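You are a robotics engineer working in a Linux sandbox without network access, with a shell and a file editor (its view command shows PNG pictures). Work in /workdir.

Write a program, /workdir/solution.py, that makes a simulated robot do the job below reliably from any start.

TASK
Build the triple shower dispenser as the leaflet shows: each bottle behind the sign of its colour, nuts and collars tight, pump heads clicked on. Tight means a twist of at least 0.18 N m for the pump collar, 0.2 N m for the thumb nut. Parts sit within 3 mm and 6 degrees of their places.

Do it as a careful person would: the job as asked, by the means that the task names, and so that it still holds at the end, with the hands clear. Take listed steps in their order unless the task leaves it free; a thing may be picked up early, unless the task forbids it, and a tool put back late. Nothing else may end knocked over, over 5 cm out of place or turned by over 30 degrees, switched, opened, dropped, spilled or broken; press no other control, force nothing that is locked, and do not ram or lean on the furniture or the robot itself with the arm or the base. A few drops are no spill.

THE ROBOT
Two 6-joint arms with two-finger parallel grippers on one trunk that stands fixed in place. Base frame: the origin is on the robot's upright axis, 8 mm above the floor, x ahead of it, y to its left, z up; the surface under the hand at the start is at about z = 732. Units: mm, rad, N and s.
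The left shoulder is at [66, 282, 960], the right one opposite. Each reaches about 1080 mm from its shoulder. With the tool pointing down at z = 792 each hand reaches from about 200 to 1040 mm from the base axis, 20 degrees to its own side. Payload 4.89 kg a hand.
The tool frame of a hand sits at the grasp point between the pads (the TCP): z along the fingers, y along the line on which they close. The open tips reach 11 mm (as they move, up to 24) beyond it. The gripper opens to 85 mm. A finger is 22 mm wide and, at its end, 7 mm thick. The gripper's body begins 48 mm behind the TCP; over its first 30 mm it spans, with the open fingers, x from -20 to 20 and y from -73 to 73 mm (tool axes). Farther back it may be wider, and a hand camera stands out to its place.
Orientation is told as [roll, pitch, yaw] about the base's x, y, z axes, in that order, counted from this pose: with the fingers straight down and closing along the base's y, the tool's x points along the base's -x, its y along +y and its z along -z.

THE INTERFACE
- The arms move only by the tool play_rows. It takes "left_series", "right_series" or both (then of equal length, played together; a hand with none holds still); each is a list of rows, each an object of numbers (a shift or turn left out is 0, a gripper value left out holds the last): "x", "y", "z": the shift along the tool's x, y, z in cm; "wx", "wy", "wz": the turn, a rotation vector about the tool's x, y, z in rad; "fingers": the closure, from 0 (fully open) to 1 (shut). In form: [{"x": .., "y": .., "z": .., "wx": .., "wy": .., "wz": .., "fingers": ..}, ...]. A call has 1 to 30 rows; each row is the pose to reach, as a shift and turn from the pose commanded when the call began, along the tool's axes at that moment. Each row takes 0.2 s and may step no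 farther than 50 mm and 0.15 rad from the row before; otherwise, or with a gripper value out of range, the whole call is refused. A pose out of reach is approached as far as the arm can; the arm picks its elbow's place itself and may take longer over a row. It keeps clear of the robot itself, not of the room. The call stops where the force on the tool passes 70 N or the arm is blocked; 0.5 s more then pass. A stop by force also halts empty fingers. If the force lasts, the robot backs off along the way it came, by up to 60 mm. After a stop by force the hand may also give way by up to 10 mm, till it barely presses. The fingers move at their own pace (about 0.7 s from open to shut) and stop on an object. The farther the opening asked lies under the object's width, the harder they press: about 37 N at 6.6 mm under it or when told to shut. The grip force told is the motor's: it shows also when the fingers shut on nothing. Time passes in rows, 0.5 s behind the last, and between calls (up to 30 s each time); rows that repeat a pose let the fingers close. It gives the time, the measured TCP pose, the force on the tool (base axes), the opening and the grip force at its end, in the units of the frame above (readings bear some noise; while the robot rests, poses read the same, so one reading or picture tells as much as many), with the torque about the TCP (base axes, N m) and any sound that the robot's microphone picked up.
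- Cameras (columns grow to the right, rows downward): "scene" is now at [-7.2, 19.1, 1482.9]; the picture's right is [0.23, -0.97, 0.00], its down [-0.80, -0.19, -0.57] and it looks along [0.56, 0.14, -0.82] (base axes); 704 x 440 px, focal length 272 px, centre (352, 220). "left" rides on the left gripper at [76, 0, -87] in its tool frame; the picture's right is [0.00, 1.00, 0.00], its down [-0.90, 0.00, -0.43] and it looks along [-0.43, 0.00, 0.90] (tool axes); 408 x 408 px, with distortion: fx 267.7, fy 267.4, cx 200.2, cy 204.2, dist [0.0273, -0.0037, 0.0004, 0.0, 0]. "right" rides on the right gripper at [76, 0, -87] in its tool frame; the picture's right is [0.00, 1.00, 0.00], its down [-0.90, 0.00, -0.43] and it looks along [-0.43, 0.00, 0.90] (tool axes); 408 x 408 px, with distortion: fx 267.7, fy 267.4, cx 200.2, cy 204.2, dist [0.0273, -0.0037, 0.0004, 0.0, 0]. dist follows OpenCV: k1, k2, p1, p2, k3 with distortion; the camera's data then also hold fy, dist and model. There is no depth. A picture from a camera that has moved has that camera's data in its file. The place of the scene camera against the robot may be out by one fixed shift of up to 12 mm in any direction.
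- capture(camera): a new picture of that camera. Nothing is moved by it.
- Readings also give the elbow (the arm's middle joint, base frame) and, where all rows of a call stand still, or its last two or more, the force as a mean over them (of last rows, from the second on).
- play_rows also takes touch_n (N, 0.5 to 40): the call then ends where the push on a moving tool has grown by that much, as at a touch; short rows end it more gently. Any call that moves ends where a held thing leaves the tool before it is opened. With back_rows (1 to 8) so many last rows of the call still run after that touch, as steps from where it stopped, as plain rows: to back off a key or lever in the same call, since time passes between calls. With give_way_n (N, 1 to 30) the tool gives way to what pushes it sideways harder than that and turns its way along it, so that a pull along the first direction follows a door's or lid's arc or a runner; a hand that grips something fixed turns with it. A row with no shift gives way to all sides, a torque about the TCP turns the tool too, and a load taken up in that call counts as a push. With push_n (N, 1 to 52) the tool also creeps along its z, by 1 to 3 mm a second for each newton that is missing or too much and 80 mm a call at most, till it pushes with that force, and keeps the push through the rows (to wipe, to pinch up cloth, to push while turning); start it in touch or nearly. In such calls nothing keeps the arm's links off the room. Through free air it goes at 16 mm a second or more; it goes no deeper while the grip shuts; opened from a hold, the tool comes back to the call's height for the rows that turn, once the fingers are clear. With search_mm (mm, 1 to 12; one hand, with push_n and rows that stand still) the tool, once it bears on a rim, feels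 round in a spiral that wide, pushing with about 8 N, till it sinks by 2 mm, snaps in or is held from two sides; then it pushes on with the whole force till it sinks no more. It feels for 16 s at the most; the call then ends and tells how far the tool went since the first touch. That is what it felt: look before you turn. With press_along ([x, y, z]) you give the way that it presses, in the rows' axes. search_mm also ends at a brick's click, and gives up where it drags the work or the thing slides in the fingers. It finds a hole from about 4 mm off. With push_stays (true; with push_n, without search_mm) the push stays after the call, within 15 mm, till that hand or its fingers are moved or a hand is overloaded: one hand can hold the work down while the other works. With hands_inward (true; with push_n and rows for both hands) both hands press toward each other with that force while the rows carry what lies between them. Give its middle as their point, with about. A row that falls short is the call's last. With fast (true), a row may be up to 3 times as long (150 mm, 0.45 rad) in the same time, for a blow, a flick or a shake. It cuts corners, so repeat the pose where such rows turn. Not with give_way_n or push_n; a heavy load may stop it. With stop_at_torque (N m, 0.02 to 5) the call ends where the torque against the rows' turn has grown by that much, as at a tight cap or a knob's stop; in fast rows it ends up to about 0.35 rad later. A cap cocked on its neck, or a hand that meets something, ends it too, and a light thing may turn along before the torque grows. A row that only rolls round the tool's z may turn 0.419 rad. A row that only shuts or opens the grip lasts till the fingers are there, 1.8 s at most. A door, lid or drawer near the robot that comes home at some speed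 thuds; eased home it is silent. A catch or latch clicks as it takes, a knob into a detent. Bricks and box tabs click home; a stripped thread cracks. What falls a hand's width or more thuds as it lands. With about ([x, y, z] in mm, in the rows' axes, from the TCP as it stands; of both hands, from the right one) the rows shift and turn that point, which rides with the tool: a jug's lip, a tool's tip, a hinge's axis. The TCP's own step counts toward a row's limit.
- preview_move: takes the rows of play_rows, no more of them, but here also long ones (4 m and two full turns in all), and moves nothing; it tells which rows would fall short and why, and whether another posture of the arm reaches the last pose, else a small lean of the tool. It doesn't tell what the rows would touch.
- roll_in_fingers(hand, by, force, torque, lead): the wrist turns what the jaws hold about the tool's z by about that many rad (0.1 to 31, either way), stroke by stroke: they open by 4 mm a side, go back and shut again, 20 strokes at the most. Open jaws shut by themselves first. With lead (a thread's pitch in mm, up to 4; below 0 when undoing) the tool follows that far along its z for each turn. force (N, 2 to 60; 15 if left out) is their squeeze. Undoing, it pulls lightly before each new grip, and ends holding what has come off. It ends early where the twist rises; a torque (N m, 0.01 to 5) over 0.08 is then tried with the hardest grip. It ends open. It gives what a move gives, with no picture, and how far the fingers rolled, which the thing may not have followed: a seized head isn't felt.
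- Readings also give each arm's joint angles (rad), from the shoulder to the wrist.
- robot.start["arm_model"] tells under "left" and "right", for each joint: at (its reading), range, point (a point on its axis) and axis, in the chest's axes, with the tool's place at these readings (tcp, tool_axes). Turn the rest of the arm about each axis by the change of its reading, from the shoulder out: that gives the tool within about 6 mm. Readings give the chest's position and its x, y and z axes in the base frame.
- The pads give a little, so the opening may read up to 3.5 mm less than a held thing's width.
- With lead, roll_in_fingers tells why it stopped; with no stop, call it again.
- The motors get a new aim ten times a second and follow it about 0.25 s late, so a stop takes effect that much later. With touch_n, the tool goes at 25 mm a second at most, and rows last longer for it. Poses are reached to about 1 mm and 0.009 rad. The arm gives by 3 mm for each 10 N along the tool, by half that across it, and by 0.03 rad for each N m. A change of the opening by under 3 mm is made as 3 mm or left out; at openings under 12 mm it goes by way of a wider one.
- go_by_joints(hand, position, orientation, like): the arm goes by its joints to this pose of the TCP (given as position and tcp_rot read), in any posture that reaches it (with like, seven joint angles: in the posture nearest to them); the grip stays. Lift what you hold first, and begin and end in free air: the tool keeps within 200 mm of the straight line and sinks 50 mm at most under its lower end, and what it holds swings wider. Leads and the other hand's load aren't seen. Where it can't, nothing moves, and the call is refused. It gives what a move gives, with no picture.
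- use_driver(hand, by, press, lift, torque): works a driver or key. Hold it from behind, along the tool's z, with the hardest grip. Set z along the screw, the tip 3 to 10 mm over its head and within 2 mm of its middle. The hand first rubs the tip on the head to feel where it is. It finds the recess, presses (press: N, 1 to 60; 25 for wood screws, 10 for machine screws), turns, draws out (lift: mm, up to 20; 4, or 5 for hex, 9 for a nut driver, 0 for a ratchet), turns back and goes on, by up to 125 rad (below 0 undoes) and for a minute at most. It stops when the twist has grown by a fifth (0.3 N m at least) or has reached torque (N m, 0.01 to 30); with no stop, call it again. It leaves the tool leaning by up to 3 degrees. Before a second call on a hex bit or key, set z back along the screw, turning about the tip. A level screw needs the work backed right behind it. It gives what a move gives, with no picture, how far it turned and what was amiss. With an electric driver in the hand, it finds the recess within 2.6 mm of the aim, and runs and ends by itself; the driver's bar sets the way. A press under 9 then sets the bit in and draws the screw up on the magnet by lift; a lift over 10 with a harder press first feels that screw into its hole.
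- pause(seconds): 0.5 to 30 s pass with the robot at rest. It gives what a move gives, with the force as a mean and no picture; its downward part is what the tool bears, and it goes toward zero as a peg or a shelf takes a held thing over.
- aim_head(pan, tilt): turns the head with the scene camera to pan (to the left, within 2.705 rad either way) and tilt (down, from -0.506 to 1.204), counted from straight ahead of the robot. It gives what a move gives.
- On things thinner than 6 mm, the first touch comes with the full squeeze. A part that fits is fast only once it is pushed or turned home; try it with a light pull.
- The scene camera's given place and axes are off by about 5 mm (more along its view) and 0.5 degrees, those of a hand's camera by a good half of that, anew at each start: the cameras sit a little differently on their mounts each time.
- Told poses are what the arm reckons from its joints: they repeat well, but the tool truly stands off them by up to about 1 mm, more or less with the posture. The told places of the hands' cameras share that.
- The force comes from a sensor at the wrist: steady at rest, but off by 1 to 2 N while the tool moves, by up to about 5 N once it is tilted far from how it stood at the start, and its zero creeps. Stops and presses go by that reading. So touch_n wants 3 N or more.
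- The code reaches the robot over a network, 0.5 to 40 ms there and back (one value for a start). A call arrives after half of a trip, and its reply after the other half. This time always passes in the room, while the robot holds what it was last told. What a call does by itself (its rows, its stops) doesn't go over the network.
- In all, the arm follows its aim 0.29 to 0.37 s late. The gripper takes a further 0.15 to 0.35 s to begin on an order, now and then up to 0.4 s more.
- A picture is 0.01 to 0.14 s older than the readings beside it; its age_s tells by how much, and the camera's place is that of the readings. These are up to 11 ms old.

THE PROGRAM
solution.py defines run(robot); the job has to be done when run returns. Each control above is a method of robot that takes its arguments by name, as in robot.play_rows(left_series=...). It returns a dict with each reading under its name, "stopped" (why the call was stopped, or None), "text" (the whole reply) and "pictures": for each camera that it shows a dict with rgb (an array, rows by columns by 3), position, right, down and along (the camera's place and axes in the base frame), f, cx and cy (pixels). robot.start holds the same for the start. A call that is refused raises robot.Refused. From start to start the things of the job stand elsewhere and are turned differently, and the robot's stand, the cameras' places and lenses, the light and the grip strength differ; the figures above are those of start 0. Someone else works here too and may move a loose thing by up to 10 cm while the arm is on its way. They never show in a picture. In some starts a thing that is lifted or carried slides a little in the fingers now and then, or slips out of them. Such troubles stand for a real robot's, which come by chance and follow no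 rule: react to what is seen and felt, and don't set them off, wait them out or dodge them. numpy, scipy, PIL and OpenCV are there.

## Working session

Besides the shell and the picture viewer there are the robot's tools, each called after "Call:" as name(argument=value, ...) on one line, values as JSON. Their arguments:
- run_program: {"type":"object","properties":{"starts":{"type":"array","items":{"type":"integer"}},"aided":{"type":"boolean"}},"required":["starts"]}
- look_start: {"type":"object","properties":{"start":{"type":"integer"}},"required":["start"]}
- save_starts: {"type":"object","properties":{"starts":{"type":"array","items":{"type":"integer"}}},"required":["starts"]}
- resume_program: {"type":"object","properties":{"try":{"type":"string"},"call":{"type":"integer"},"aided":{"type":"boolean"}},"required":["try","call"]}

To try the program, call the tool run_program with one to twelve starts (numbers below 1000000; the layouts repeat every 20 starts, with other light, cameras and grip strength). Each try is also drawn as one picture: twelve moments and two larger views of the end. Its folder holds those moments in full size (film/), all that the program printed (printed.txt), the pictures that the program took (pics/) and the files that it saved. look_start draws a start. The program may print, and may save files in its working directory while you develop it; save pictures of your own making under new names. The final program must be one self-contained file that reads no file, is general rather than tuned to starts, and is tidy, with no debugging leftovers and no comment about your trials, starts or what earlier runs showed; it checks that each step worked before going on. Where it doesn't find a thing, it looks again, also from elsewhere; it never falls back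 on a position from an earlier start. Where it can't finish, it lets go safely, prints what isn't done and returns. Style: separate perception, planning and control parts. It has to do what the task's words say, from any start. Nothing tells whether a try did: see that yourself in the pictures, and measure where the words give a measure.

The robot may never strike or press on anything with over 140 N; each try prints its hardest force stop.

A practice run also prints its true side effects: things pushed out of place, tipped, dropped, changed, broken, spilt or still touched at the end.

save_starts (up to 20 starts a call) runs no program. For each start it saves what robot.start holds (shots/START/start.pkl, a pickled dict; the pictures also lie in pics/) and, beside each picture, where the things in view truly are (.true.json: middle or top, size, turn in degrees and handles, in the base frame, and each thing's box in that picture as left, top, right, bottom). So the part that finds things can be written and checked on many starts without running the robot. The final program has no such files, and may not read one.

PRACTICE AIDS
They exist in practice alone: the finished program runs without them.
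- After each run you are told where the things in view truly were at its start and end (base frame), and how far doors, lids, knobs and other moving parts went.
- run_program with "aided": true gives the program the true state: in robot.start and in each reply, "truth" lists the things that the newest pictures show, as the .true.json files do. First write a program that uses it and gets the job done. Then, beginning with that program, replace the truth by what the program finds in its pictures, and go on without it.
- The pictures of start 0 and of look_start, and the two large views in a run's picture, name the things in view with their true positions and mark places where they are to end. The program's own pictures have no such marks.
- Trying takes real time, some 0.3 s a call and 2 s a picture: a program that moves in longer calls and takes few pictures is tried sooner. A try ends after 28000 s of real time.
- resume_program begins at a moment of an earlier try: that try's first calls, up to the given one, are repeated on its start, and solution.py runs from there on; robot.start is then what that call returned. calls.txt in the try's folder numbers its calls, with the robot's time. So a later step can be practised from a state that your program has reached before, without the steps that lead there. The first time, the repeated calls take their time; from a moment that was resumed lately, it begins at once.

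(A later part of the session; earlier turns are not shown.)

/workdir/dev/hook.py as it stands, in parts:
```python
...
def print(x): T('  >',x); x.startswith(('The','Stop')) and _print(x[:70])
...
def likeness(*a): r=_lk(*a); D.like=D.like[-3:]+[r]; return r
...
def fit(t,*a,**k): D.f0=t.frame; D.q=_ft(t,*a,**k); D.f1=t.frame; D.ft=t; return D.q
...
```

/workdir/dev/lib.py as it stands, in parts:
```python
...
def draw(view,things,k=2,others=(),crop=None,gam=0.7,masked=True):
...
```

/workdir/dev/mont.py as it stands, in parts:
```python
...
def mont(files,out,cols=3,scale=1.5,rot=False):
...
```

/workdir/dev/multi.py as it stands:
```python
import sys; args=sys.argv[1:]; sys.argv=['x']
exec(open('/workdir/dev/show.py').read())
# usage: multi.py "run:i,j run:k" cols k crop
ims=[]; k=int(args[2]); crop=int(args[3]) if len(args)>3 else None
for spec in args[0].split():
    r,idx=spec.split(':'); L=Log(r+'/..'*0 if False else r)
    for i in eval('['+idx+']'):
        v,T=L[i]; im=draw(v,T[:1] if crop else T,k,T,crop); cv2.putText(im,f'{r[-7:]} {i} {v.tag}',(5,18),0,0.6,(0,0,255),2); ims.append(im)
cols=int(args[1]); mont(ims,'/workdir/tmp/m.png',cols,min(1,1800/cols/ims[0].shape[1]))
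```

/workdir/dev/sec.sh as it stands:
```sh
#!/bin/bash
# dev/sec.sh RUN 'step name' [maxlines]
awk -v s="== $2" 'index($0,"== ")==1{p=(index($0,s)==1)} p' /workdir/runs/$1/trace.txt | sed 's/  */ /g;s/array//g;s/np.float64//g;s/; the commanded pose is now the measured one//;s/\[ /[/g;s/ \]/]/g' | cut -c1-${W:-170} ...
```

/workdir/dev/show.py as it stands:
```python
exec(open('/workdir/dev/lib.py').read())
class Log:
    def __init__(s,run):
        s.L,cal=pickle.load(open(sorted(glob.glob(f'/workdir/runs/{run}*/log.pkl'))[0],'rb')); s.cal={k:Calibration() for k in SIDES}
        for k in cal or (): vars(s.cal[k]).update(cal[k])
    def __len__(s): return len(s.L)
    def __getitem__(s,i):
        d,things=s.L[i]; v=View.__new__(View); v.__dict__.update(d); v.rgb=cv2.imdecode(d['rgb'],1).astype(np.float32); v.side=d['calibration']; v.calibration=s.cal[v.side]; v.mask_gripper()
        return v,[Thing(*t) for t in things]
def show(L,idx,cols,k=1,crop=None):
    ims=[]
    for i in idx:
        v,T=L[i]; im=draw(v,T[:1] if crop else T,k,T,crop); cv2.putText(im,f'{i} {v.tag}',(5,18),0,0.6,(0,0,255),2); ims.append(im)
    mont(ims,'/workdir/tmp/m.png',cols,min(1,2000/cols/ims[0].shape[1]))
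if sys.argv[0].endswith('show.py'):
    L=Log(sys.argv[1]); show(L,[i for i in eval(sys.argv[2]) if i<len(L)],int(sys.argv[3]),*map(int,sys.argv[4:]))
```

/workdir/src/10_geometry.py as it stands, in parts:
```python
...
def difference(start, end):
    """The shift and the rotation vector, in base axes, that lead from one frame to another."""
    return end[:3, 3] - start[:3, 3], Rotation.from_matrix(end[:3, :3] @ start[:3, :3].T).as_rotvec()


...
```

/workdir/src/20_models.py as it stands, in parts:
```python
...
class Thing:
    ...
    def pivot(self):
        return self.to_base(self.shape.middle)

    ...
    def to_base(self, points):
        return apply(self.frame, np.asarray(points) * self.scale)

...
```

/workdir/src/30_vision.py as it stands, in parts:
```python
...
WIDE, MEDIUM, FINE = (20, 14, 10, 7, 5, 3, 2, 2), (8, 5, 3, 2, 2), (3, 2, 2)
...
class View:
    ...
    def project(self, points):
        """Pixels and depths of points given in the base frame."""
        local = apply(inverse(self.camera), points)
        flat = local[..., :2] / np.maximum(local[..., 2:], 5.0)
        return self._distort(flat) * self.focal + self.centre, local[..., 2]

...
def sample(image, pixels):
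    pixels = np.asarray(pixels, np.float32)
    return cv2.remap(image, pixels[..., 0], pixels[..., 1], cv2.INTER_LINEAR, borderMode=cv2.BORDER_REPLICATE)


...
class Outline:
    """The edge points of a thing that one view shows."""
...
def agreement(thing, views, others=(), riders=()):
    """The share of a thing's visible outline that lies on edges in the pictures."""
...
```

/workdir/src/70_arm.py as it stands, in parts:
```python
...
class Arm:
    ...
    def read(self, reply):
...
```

```bash
cd /workdir && W=150 dev/sec.sh 026_start13 '' 900 | grep -E '^==|FORCED|!!|^ search|RELAY' | sed 's/ call [0-9]*//;s/ t [0-9]* real.*//' | tr -d "',()" | sed -n '/== right insert/,$p' | sed -E 's/^( search [a-z]* \[[0-9.]* \[[^]]*\] [0-9]*).*/\1/' | cut -c1-90 | head -60; dev/sec.sh 026_start8 tray 30 | grep -E 'stand|hold' | head -8;  grep -h -A1 'stand is not' runs/026_start8/trace.txt | grep view
```

```text
== right insert view 341
== left collar view 347
 !! the collar is not where it was in sight [view 349]
 search collar [0.92 [555.4 -313.  0.] 0
== middle collar view 361
 FORCED DROP 0.67 [569.6 -25.5 209.5] stand [90.1 12.6 197.7]
 !! forced drop in insert [view 364]
 search collar [0.33 [577.8 71.8 121.4] 0
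 search collar [0.85 [569.9 -25.  114.2] 0
== right collar view 376
== left head view 382
 !! the head is not where it was in sight [view 384]
 search head [0.88 [485.  -212.5 10.] 0
 FORCED DROP 0.80 [528.6 60.9 192.4] stand [3.6 -13.6 181.6]
 !! forced drop in insert [view 393]
 search head [0.32 [456.2 166.4 20.6] 14
 search head [0.53 [582.  151.  172.2] 95
 search head [0.42 [539.5 83.4 186.7] 6
 search head [0.62 [466.6 94.6 127.9] 99
 !! the head is not where it was in sight [view 409]
 search head [0.20 [567.  142.1 149.8] 6
 search head []
 search head [0.49 [688.8 -9.2 11.6] 80
 search head [0.64 [471.2 12.  140.9] 102
 pick left at [471.2 12. 140.9] up 102 cost 3.0 tilt 75 lift 30 RELAY
 !! the head is not where it was in sight [view 425]
 search head [0.48 [569.  102.5 158.2] 12
 search head [0.59 [552.2 143.6 154.] 24
 search head [0.64 [701.5 -51.  17.9] 80
 search head [0.66 [701.6 -51.3 17.6] 82
 !! no grasp takes the head to its place in plan [view 439]
 search head [0.59 [701.7 -50.5 11.7] 80
 search head [0.69 [552.7 -64.2 151.7] 95
 search head [0.63 [701.8 -51.5 17.9] 80
 search head [0.66 [701.4 -51.3 18.2] 84
 !! the head is not where it was in sight [view 455]
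 search head [0.45 [709.2 -87.9 10.8] 0
 search head [0.48 [701.9 -51.4 18.9] 88
 search head [0.61 [700.7 -51.8 19.8] 89
 search head [0.65 [705.5 -39.6 124.8] 35
 !! no grasp takes the head to its place in plan [view 469]
 !! the left head could not be put in place in do [view 469]
== middle head view 469
 !! the head lies otherwise than it seemed in sight [view 471]
 search head [0.89 [482.9 -154.7 10.4] 0
 FORCED DROP 0.72 [526.2 -0.1 192.4] stand [60.3 -24.2 181.6]
 !! forced drop in insert [view 480]
 search head [0.74 [365.6 36.3 9.5] 80
 pick left at [365.6 36.3 9.5] up 81 cost 3.0 tilt 75 lift 30 RELAY
 search head [0.70 [548.8 307.1 9.5] 82
 search head [0.75 [549.  307.1 9.6] 84
 search head [0.74 [548.8 306.8 7.8] 79
 pick left at [548.8 306.8 7.8] up 80 cost 3.0 tilt 75 lift 30 RELAY
 search head [0.72 [550.9 308.1 9.9] 84
 search head [0.76 [550.9 308.1 9.8] 84
 search head [0.78 [550.9 307.5 7.7] 79
 pick left at [550.9 307.5 7.7] up 80 cost 3.0 tilt 75 lift 30 RELAY
 search head [0.80 [531.6 354.1 10.1] 80
 !! the head does not sit right in verify [view 526]
 search head [0.33 [503.  -93.8 6.1] 41
 hold 0.87 [0.9 0. -0.6] [-0.1 -0.5 -0.] true [-0.3 0.4 0.4]
 hold 0.84 [-0.1 0.3 -1.2] [-0.1 0.2 0.2] true [1.4 -0.4 0.3]
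 !! the stand is not where it was in track_stand [view 22 call 86]
 > tray: the stand is not where it was
 hold 0.86 [0.2 0.4 0.2] [0.1 -0.1 0.1] true [-0.2 0.6 0.2]
 stand 0.79 [0.1 0.1 0.] [0. 0. -0.]
 hold 0.76 [1. 1.2 -2.3] [0.5 -2.3 -0.6] true [0.6 -0.6 0.6]
 hold 0.84 [-0.8 0.3 -1.5] [-0.1 0.2 0.1] SLID true [1. -0.8 -0.1]
  !! the stand is not where it was in track_stand [view 22 call 86]
  !! the stand is not where it was in track_stand [view 33 call 138]
  !! the stand is not where it was in track_stand [view 44 call 190]
  !! the stand is not where it was in track_stand [view 55 call 241]
  !! the stand is not where it was in track_stand [view 75 call 337]
  !! the stand is not where it was in track_stand [view 95 call 433]
```

```bash
cd /workdir && python3 dev/multi.py "026_start8:22,75,95 026_start13:127,82,300,526,525" 4 1;  dev/sec.sh 026_start13 'middle head' 900 | grep -B14 -m1 'not sit right'
```

```text
 stand 0.62 [0.3 0.3 0.] [0. 0. 0.1]
 lower True [-0.2 -0.4 -1.9] [-0.1 0. -0.1] [-1.7 0.8 1.3]
 push (12,) {} [0.3 -0.2 -0.4] [-0.2 -0.1 -0.] [-3.7 1. 11.1] n: [579.9, 90.0, 900.4] left_tcp_rot: [0.002, -0.791, -1.625] left_contact_force: [-3.7, 1.0, 11.1] left_mea
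 push (20,) {} [0.2 0.2 -0.1] [-0.3 -0.1 -0.] [-4.9 0.4 18.6] n: [580.1, 90.2, 900.3] left_tcp_rot: [0.005, -0.796, -1.628] left_contact_force: [-4.9, 0.4, 18.6] left_mea
 push (28,) {} [0. 0.2 -0.2] [-0.2 0. -0.1] [-6.9 0.5 26.6] n: [580.1, 90.4, 900.1] left_tcp_rot: [0.005, -0.8, -1.63] left_contact_force: [-6.9, 0.5, 26.6] left_mean for
 push (38,) {} [0. 0.1 -0.1] [-0.3 -0.1 -0.] [-9.1 0.4 36.9] n: [580.1, 90.5, 900.0] left_tcp_rot: [0.007, -0.806, -1.632] left_contact_force: [-9.1, 0.4, 36.9] left_mean
 push (50,) {} [-0.1 0.3 -0.4] [-0.5 -0.1 0.1] [-12.7 0.8 51.5] n: [580.0, 90.8, 899.6] left_tcp_rot: [0.011, -0.815, -1.633] left_contact_force: [-12.7, 0.8, 51.5] left_
 push (12,) {} [0.2 0. -26.] [0. 0. 0.] [-0.2 -0.5 1.7] n: [579.1, 72.3, 915.9] left_tcp_rot: [0.004, 0.002, -0.79] left_contact_force: [-0.2, -0.5, 1.7] left_mean force:
 push (20,) {} [0.4 -0.1 -16.5] [-0.2 -0.2 -0.1] [-2.6 -0.2 18.4] n: [579.5, 72.2, 899.4] left_tcp_rot: [0.004, -0.002, -0.791] left_contact_force: [-2.6, -0.2, 18.4] lef
 push (28,) {} [0.2 -0.3 -0.1] [-0. -0.1 0.1] [-3.9 0.7 27.2] n: [579.7, 71.9, 899.3] left_tcp_rot: [0.005, -0.004, -0.789] left_contact_force: [-3.9, 0.7, 27.2] left_mea
 push (38,) {} [0.1 -0.3 0.] [0.1 -0.1 0.] [-5.7 1. 38.] n: [579.8, 71.6, 899.3] left_tcp_rot: [0.007, -0.004, -0.789] left_contact_force: [-5.7, 1.0, 38.0] left_mean for
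 push (50,) {} [0.1 -0.4 -0.2] [0. -0.1 0.] [-8.1 2.3 51.8] n: [579.9, 71.2, 899.1] left_tcp_rot: [0.009, -0.005, -0.789] left_contact_force: [-8.1, 2.3, 51.8] left_mean 
 stand 0.71 [-0.3 -0.1 0.] [0. 0. -0.3]
 verify 0.23 [-2.9 -10.6 -1.] [-19.9 -0.4 -0.7]
 !! the head does not sit right in verify [view 526 call 2319]
```

View /workdir/tmp/m.png

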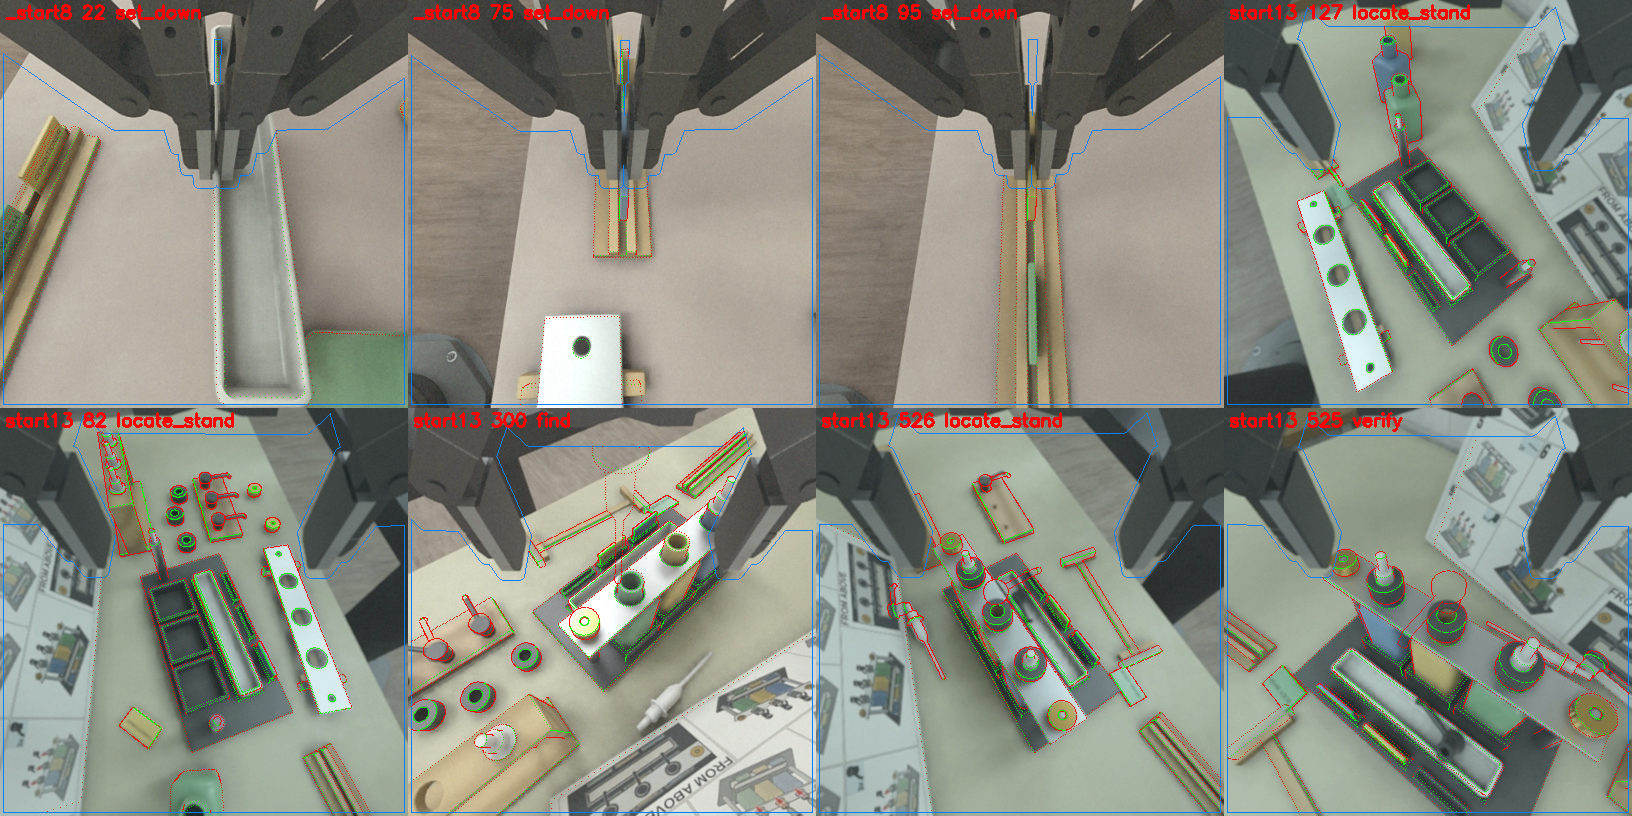

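```bash
cd /workdir && python3 dev/multi.py "026_start8:21,74,94 026_start13:81" 4 1; cat runs/02[16]*/trace.txt runs/019*/trace.txt | grep -E '^    stand ' | awk '{printf "%.2f\n", int($2*20)/20}' | sort | uniq -c | tr '\n' ' '; python3 - <<'E'
import sys; sys.argv=['x']
exec(open('/workdir/dev/show.py').read())
L=Log('026_start8')
for i in 21,32,43,54,74,94:
    v,T=L[i]; s=[t for t in T if t.kind=='stand'][0]; f=s.frame; a=agreement(s,[v],T); b=fit(s,[v],(3,3,0,0,0,.03),T,WIDE[2:]); print(i,'%.2f %.2f'%(a,b),*difference(f,s.frame),Outline(s,v,T).sizes.sum().round())
E
```

```text
      5 0.55      17 0.60      34 0.65     127 0.70     107 0.75      21 0.80       1 0.85 21 0.59 0.42 [1.98 0.44 0.  ] [ 0.    0.   -0.01] 3139.0
32 0.51 0.41 [1.76 1.2  0.  ] [ 0.    0.   -0.01] 3158.0
43 0.61 0.44 [ 1.77 -0.05  0.  ] [0.   0.   0.01] 3426.0
54 0.57 0.45 [1.99 0.15 0.  ] [0.   0.   0.01] 3414.0
74 0.43 0.46 [-0.29  0.09  0.  ] [ 0.  0. -0.] 2671.0
94 0.40 0.42 [-0.24  0.46  0.  ] [ 0.    0.   -0.02] 2726.0
```

View /workdir/tmp/m.png

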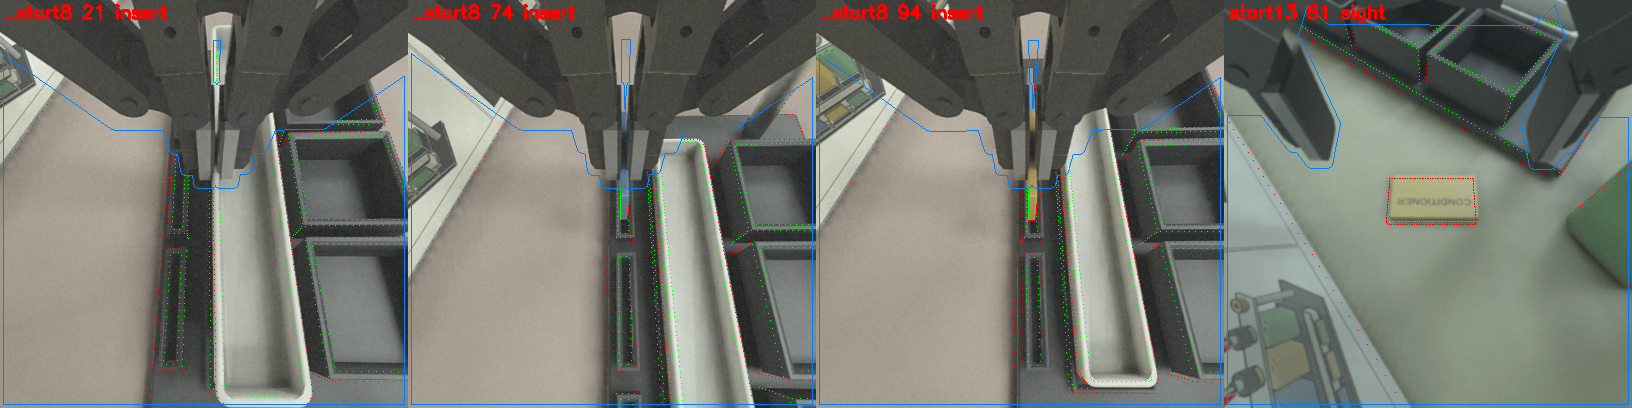

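```bash
cd /workdir && python3 - <<'E'
import sys; sys.argv=['x']
exec(open('/workdir/dev/show.py').read())
ims=[]
for r,i in (('026_start8',74),('026_start13',39),('021_start2',43)):
    L=Log(r); v,T=L[i]; s=[t for t in T if t.kind=='stand'][0]
    tr=[t for j in range(18) for t in L.L[j][0]['truth'] if 'stand' in t['name']][0]
    print(r,v.tag,s.scale*np.array([280,144]),s.position,tr['size'],tr['centre'],tr['foot_top_z'],[ (c.mount[:3,3],c.offset[:3,3]) for c in L.cal.values()])
    ims.append(draw(v,[s],3,T,gam=0.55)[500:,400:1000])
mont(ims,'/workdir/tmp/m.png',3,1)
L=Log('026_start13')
for i in 80,81:
    v,T=L[i]; t=T[0]; print(t.frame[2],agreement(t,[v],T),likeness(t,[v],T), v.white, sample(v.rgb,v.project(t.pivot[None,None])[0]),[sample(p,v.project(t.to_base([[[0,0,7]]]))[0]) for p in v.paints])
E
```

```text
026_start8 insert [261.94 134.71] [786.84  64.79 737.04] [263.0, 135.0, 116.0] [785.0, 66.0, 795.0] [736.0, 853.0] [(array([3.26, 3.07, 2.35]), array([ 0.37, -0.47,  0.33])), (array([ 1.95, -0.43, -3.05]), array([-0.37,  0.47, -0.33]))]
026_start13 insert [296.74 152.61] [542.02  66.9  734.77] [298.0, 153.0, 132.0] [542.0, 67.0, 800.0] [734.0, 866.0] [(array([-0.55,  1.75,  5.04]), array([-0.62,  0.33, -0.03])), (array([1.86, 1.64, 1.16]), array([ 0.62, -0.33,  0.03]))]
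021_start2 insert [266.25 136.93] [773.86 116.26 736.34] [268.0, 138.0, 119.0] [806.0, 96.0, 795.0] [735.0, 854.0] [(array([-0.27,  0.56, -3.44]), array([-0.5 ,  0.11, -0.52])), (array([ 1.84, -0.01, -0.56]), array([ 0.5 , -0.11,  0.52]))]
[  0.    -1.     0.   734.79] 0.291961815845656 0.291961815845656 [120.78 134.82 126.4 ] [[[153.07 152.16  91.79]]] [array([[0.]], dtype=float32), array([[0.]], dtype=float32), array([[0.]], dtype=float32), array([[0.95]], dtype=float32), array([[0.96]], dtype=float32), array([[0.]], dtype=float32)]
[  0.    -1.     0.   734.79] 0.30057039780432837 0.11061387994013423 [113.59 129.36 123.05] [[[138.93 140.24 100.39]]] [array([[0.]], dtype=float32), array([[0.]], dtype=float32), array([[0.]], dtype=float32), array([[0.44]], dtype=float32), array([[0.97]], dtype=float32), array([[0.27]], dtype=float32)]
```

View /workdir/tmp/m.png

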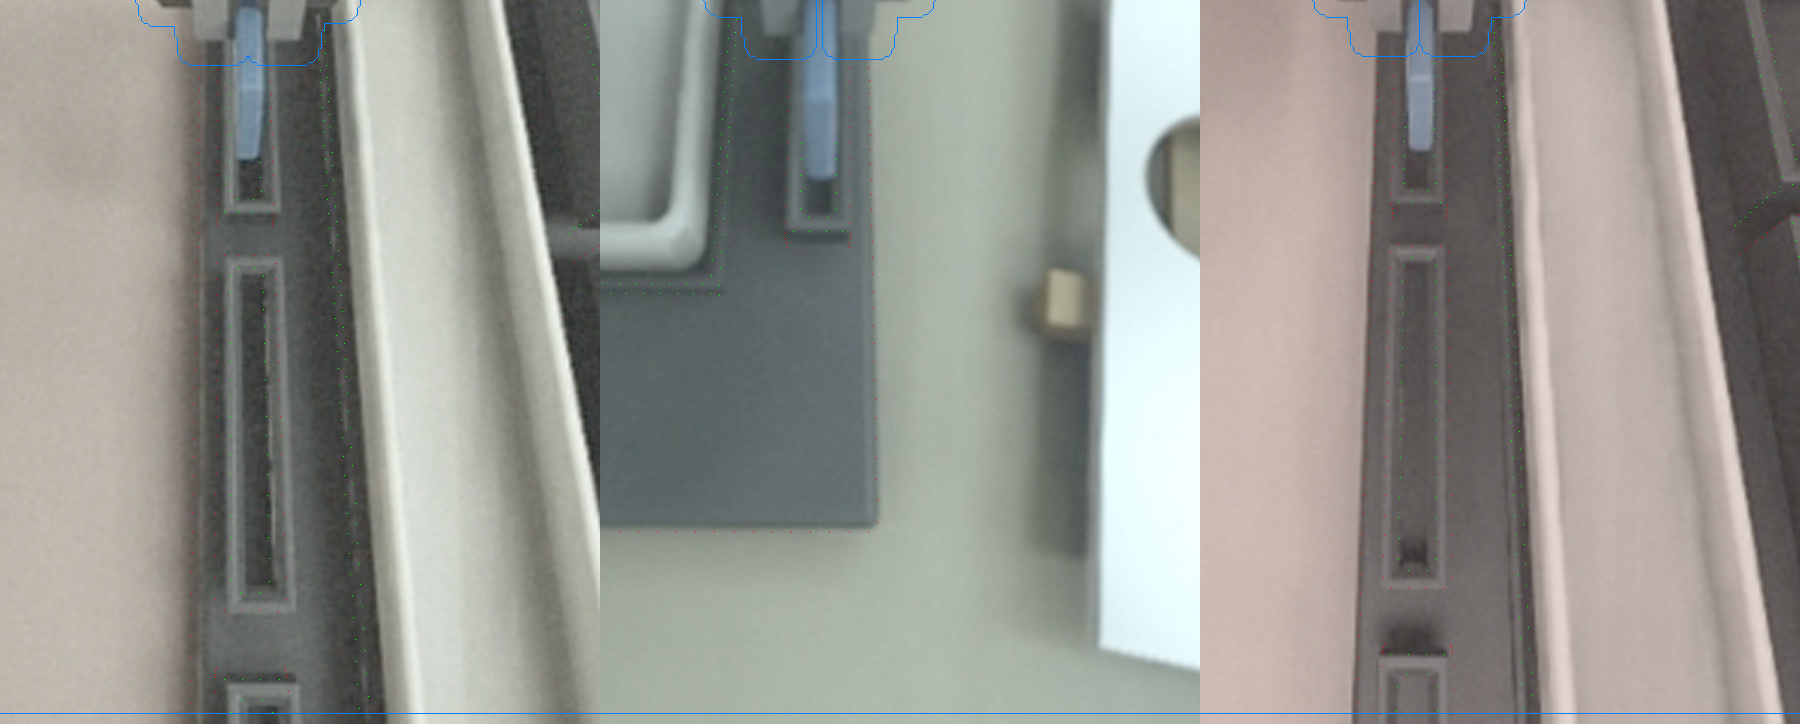

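```bash
cd /workdir && cat dev/trelay.py; W=110 dev/sec.sh 026_start13 'yellow sign' 100 | grep -v -E 'search|stand' | sed -n '7,32p'; python3 - <<'E'
import sys; sys.argv=['x']
exec(open('/workdir/dev/show.py').read())
L=Log('026_start13'); last=None
for i in range(54,116):
    d,T=L.L[i]
    if d['tag'] in('sight','set_down'):
        tr=[(t['yaw'],t['tilt']) for t in d['truth'] if 'conditioner' in t['name']]; s=f"{d['tag']} z{T[0][1][:3,2].round(1)} {tr}"
        if s!=last: print(i,s)
        last=s
E
```

```text
import sys; args=sys.argv[1:]; sys.argv=['x']
exec(open('/workdir/dev/tplan.py').read())
rng=np.random.default_rng(1)
for n in eval(args[0]):
  sc,arms=load(n); done=set()
  for st in leaflet_steps():
    p=sc.loose(st.kind,st.colour)[0]
    if st.kind in args[1].split(',') and (st.place[0]==0 or st.kind=='nut' and st.place[0]<0):
      for down,h in RESTS[st.kind]:
        if h: continue
        t0=time.time(); sp=free_spots(sc,p,3)[rng.integers(3)]; p.frame=shift(*sp)@turn(2,rng.uniform(0,7))@p.resting(down,sc.level).frame; o=''
        for k in range(4):
            m=plan_route(sc,arms,p,st)
            if not m: o+=' XX'; break
            a,b=p.frame@m.grasp.frame,m.goal@m.grasp.frame; tl=lambda t:np.degrees(np.arccos(-t[2,2].clip(-1,1)))*np.sign(t[2,0]+1e-6)
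            o+=' %s w%.0f c%.1f %.0f>%.0f(y%.0f,%.0f) up%.0f |'%(m.arm.side[0],m.grasp.width,m.grasp.cost,tl(a),tl(b),np.degrees(np.arcsin(a[2,1])),np.degrees(np.arcsin(b[2,1])),np.degrees(np.arccos(m.goal[2,2].clip(-1,1)))); p.frame=m.goal
            if m.final: break
        print(n,st.kind,np.array(down),o,'t%.0f'%(time.time()-t0),flush=True)
    p.frame=st.goals(sc)[0]; sc.fitted[st]=p
 > yellow sign: forced drop
 pick left at [419.3 359.4 2.1] up 90 cost 3.0 tilt 60 lift 30 RELAY
 sight [-0. 1.3 0.] [-0. -0. -0.1] like 0.81 0.72
 held 53.1/52.8 t441.4
 hold 0.85 [-3.5 -0.2 4.2] [0. 1.4 -0.] true [-1.4 -0. 2.]
 lower True [-0.4 0.2 1.7] [-0.2 0. -0.1] [-1.2 1. -0.1]
 pick left at [649.5 169.2 2.1] up 90 cost 3.0 tilt 90 lift 30 RELAY
 sight [-0.3 0.2 -0.9] [0. -0. 0.3] like 0.63 0.76
 held 53.1/52.8 t604.6
 hold 0.93 [-1.5 0. 1.1] [0. 4. 0.1] true [-0.4 -0.2 1.5]
 lower True [0. -0.3 0.8] [-0.1 -0.1 0.1] [-0.2 0.3 0.9]
 pick left at [651.8 168.8 0.] up 90 cost 3.6 tilt 90 lift 30 RELAY
 !! the yellow sign is not where it was in sight [view 82 call 378]
 > yellow sign: the yellow sign is not where it was
 pick left at [649.4 169.5 4.4] up 98 cost 3.6 tilt 90 lift 30 RELAY
 sight [0. 0. 0.] [0. -0. 0.2] like 0.74 0.76
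 held 53.1/52.8 t859.2
 hold 0.84 [0.8 0.1 3.6] [0. -5.8 -0.1] SLID true [0.7 0.5 4.9]
 lower True [0.2 -0.3 -1.4] [0.2 -0. -0.] [-0.4 0.5 1.2]
 pick left at [510.4 343.7 1.2] up 90 cost 3.0 tilt 45 lift 30 RELAY
 sight [-0.2 -0.1 -0.5] [-0. -0. 0.] like 0.66 0.71
 held 53.1/52.8 t927.1
 hold 0.90 [-1.7 0. 2.7] [-0.3 0. 0.5] true [0.2 -0.2 0.5]
 lower True [-0. -0.5 0.1] [0.1 0. 0.] [1.6 -0.5 2.8]
 pick left at [510.1 359.5 -0.7] up 0 cost 0.6 tilt 0 lift 30 
 sight [0.4 0.4 -0.1] [1.1 -0.9 -0.1] like 0.78 0.92
54 sight z[ 1.   0.2 -0. ] [(-78.0, 107)]
56 set_down z[ 0.7  0.7 -0. ] [(-45.0, 107)]
71 sight z[0.7 0.7 0. ] [(-45.0, 90)]
73 set_down z[0.7 0.7 0. ] [(-45.0, 90)]
80 sight z[0.7 0.7 0. ] [(-45.0, 90)]
99 sight z[ 0.7  0.7 -0.1] [(-45.0, 90)]
101 set_down z[0. 1. 0.] [(0.0, 81)]
105 sight z[-0.  1. -0.] [(0.0, 90)]
107 set_down z[ 0. -0.  1.] [(-45.0, 0)]
114 sight z[0. 0. 1.] [(-45.0, 0)]
```

```bash
cd /workdir && cat dev/tcal.py; cat dev/tplan.py | head -20; cp tmp/cal.pkl tmp/cal_old.pkl; time python3 dev/tcal.py 2>&1 | cut -c1-150 | tail -24
```

```text
exec(open('/workdir/dev/lib.py').read())
out={}
for n in range(20):
    mounts={}; V,T=dataset(n,mounts); t0=time.time()
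    st=[t for t in T if t['name']=='dispenser stand'][0]
    S=[v for v in V if v.name=='survey']
    pads=[Pads([v for v in V if v.side==s]) for s in SIDES]; pw=[p.rough_mount() for p in pads]
    for v in V: v.mask_gripper()
    t=Thing('stand',shift(*st['centre'][:2],740)@turn(2,np.radians(st['yaw'])),round(st['size'][0]/280*25)/25); calibrate(t,S,pads,(8,6,4,3,2)); z1=t.position[2]
    calibrate(t,V,pads,(5,4,3,3,2,2,1.5,1.5))
    E=[]
    for v in V:
        if v.name=='cal':
            u=t.at(t.frame.copy()); q=fit(u,[v],[5,5,10,0,0,.1],reaches=(2,2,1.5,1.5)); E.append(u.position-t.position)
    print(n,'final %.2f'%(agreement(t,V)),'err',t.position-np.r_[st['centre'][:2],st['foot_top_z'][0]],'z1 %.1f'%(z1-t.position[2]),'len %.1f'%(t.scale*280-st['size'][0]),mounts['left'].offset[:3,3],'view rms',np.sqrt(np.mean(np.square(E),0)))
    out[n]=(mounts,t.frame,t.scale)
pickle.dump(out,open('tmp/cal.pkl','wb'))
exec(open('/workdir/dev/lib.py').read())
class A:
    def __init__(s,side,s0): s.side=side; s.reach=Reach(s0['arm_model'][side],np.array(s0['chest position']))
def load(n):
    s0=pickle.load(open(f'shots/{n}/start.pkl','rb')); arms=[A(s,s0) for s in SIDES]
    F=[Thing(*t) for t in pickle.load(open(f'tmp/found{n}.pkl','rb'))]; V,T=dataset(n,{})
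    for t in T:
        if t['name'].endswith('sign'): F.append(Thing('sign',shift(*t['centre'][:2],t['foot_top_z'][0])@turn(2,np.radians(t['yaw'])),F[0].scale,{'s':'blue','c':'yellow','b':'green'}[t['name'][0]]))
    return Scene(F),arms
if __name__=='__main__':
  for n in map(int,sys.argv[1:]):
    sc,arms=load(n); t0=time.time(); o=''
    if 'plan_pull' in globals():
        r=plan_pull(sc,arms)
        if r: o+='stand %s %s %.0f '%(r.arm.side[0],difference(sc.stand.frame,r.goal)[0][:2].round(),np.degrees(difference(sc.stand.frame,r.goal)[1][2])); sc.move_stand(r.goal)
    for st in leaflet_steps():
        p=sc.loose(st.kind,st.colour)[0]; m=plan_fitting(sc,arms,p,p.frame,st); o+=' '+st.kind[0]
        if not m:
            m=plan_route(sc,arms,p,st); o+='~'
            if m: p.frame=m.goal; m=plan_fitting(sc,arms,p,p.frame,st)
0 final 0.76 err [0.32 0.32 0.32] z1 -1.0 len -0.3 [-0.09 -0.21  0.24] view rms [0.14 0.1  0.38]
1 final 0.80 err [-0.17  0.33 -0.2 ] z1 -6.6 len 0.1 [-0.1  -0.16  0.23] view rms [0.16 0.11 0.34]
2 final 0.77 err [ 0.7  -0.65  1.78] z1 -0.7 len -1.4 [-0.45  0.02 -0.33] view rms [0.19 0.09 0.31]
3 final 0.81 err [1.02 0.26 0.48] z1 -0.3 len -0.4 [ 0.33 -0.1  -0.07] view rms [0.15 0.08 0.1 ]
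4 final 0.74 err [ 0.01  0.51 -0.28] z1 -0.5 len -0.8 [ 0.09  0.65 -0.17] view rms [0.11 0.11 0.17]
5 final 0.74 err [ 1.33 -0.43  1.26] z1 -4.9 len -0.4 [0.59 0.39 0.39] view rms [0.75 0.21 0.67]
6 final 0.80 err [ 0.33  0.12 -0.1 ] z1 0.6 len -0.3 [-0.75  0.15  0.13] view rms [0.13 0.11 0.26]
7 final 0.77 err [0.4  0.89 0.36] z1 -1.4 len -0.5 [-0.07  0.3  -0.07] view rms [0.16 0.14 0.35]
8 final 0.79 err [ 0.45 -1.12  1.21] z1 1.5 len -1.0 [ 0.32 -0.45  0.13] view rms [0.1  0.13 0.25]
9 final 0.71 err [ 0.39 -1.4  -0.45] z1 2.7 len 0.3 [ 0.31  1.36 -0.69] view rms [0.5  0.34 1.24]
10 final 0.76 err [ 0.37 -0.86  0.22] z1 -1.7 len -1.2 [ 0.24 -0.33  0.19] view rms [0.09 0.2  0.38]
11 final 0.80 err [0.15 0.74 1.47] z1 0.4 len -0.7 [0.   0.11 0.56] view rms [0.15 0.14 0.14]
12 final 0.79 err [-0.42 -0.03  0.68] z1 -0.3 len -0.6 [ 0.07 -0.09  0.4 ] view rms [0.14 0.11 0.18]
13 final 0.76 err [ 0.15 -0.31  0.86] z1 0.6 len -1.4 [-0.6   0.39 -0.09] view rms [0.1  0.08 0.22]
14 final 0.81 err [ 0.54 -0.46  0.22] z1 0.7 len -0.3 [-0.07 -0.32  0.16] view rms [0.06 0.17 0.12]
15 final 0.82 err [0.15 0.07 0.47] z1 -1.2 len -0.6 [-0.45 -0.34 -0.12] view rms [0.13 0.1  0.24]
16 final 0.78 err [0.05 0.43 0.45] z1 0.4 len -0.5 [0.05 0.18 0.43] view rms [0.13 0.06 0.34]
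17 final 0.78 err [ 0.61 -0.12  1.39] z1 -0.1 len -0.9 [ 0.3  -0.54 -0.02] view rms [0.14 0.13 0.36]
18 final 0.77 err [-0.16 -0.02  0.65] z1 -0.6 len -0.8 [-0.17  0.15  0.18] view rms [0.21 0.11 0.31]
19 final 0.75 err [-0.91  0.07  0.55] z1 -1.8 len -1.5 [ 0.21 -0.09 -0.21] view rms [0.15 0.13 0.51]
real	0m44.927s
user	0m43.251s
sys	0m1.816s
```

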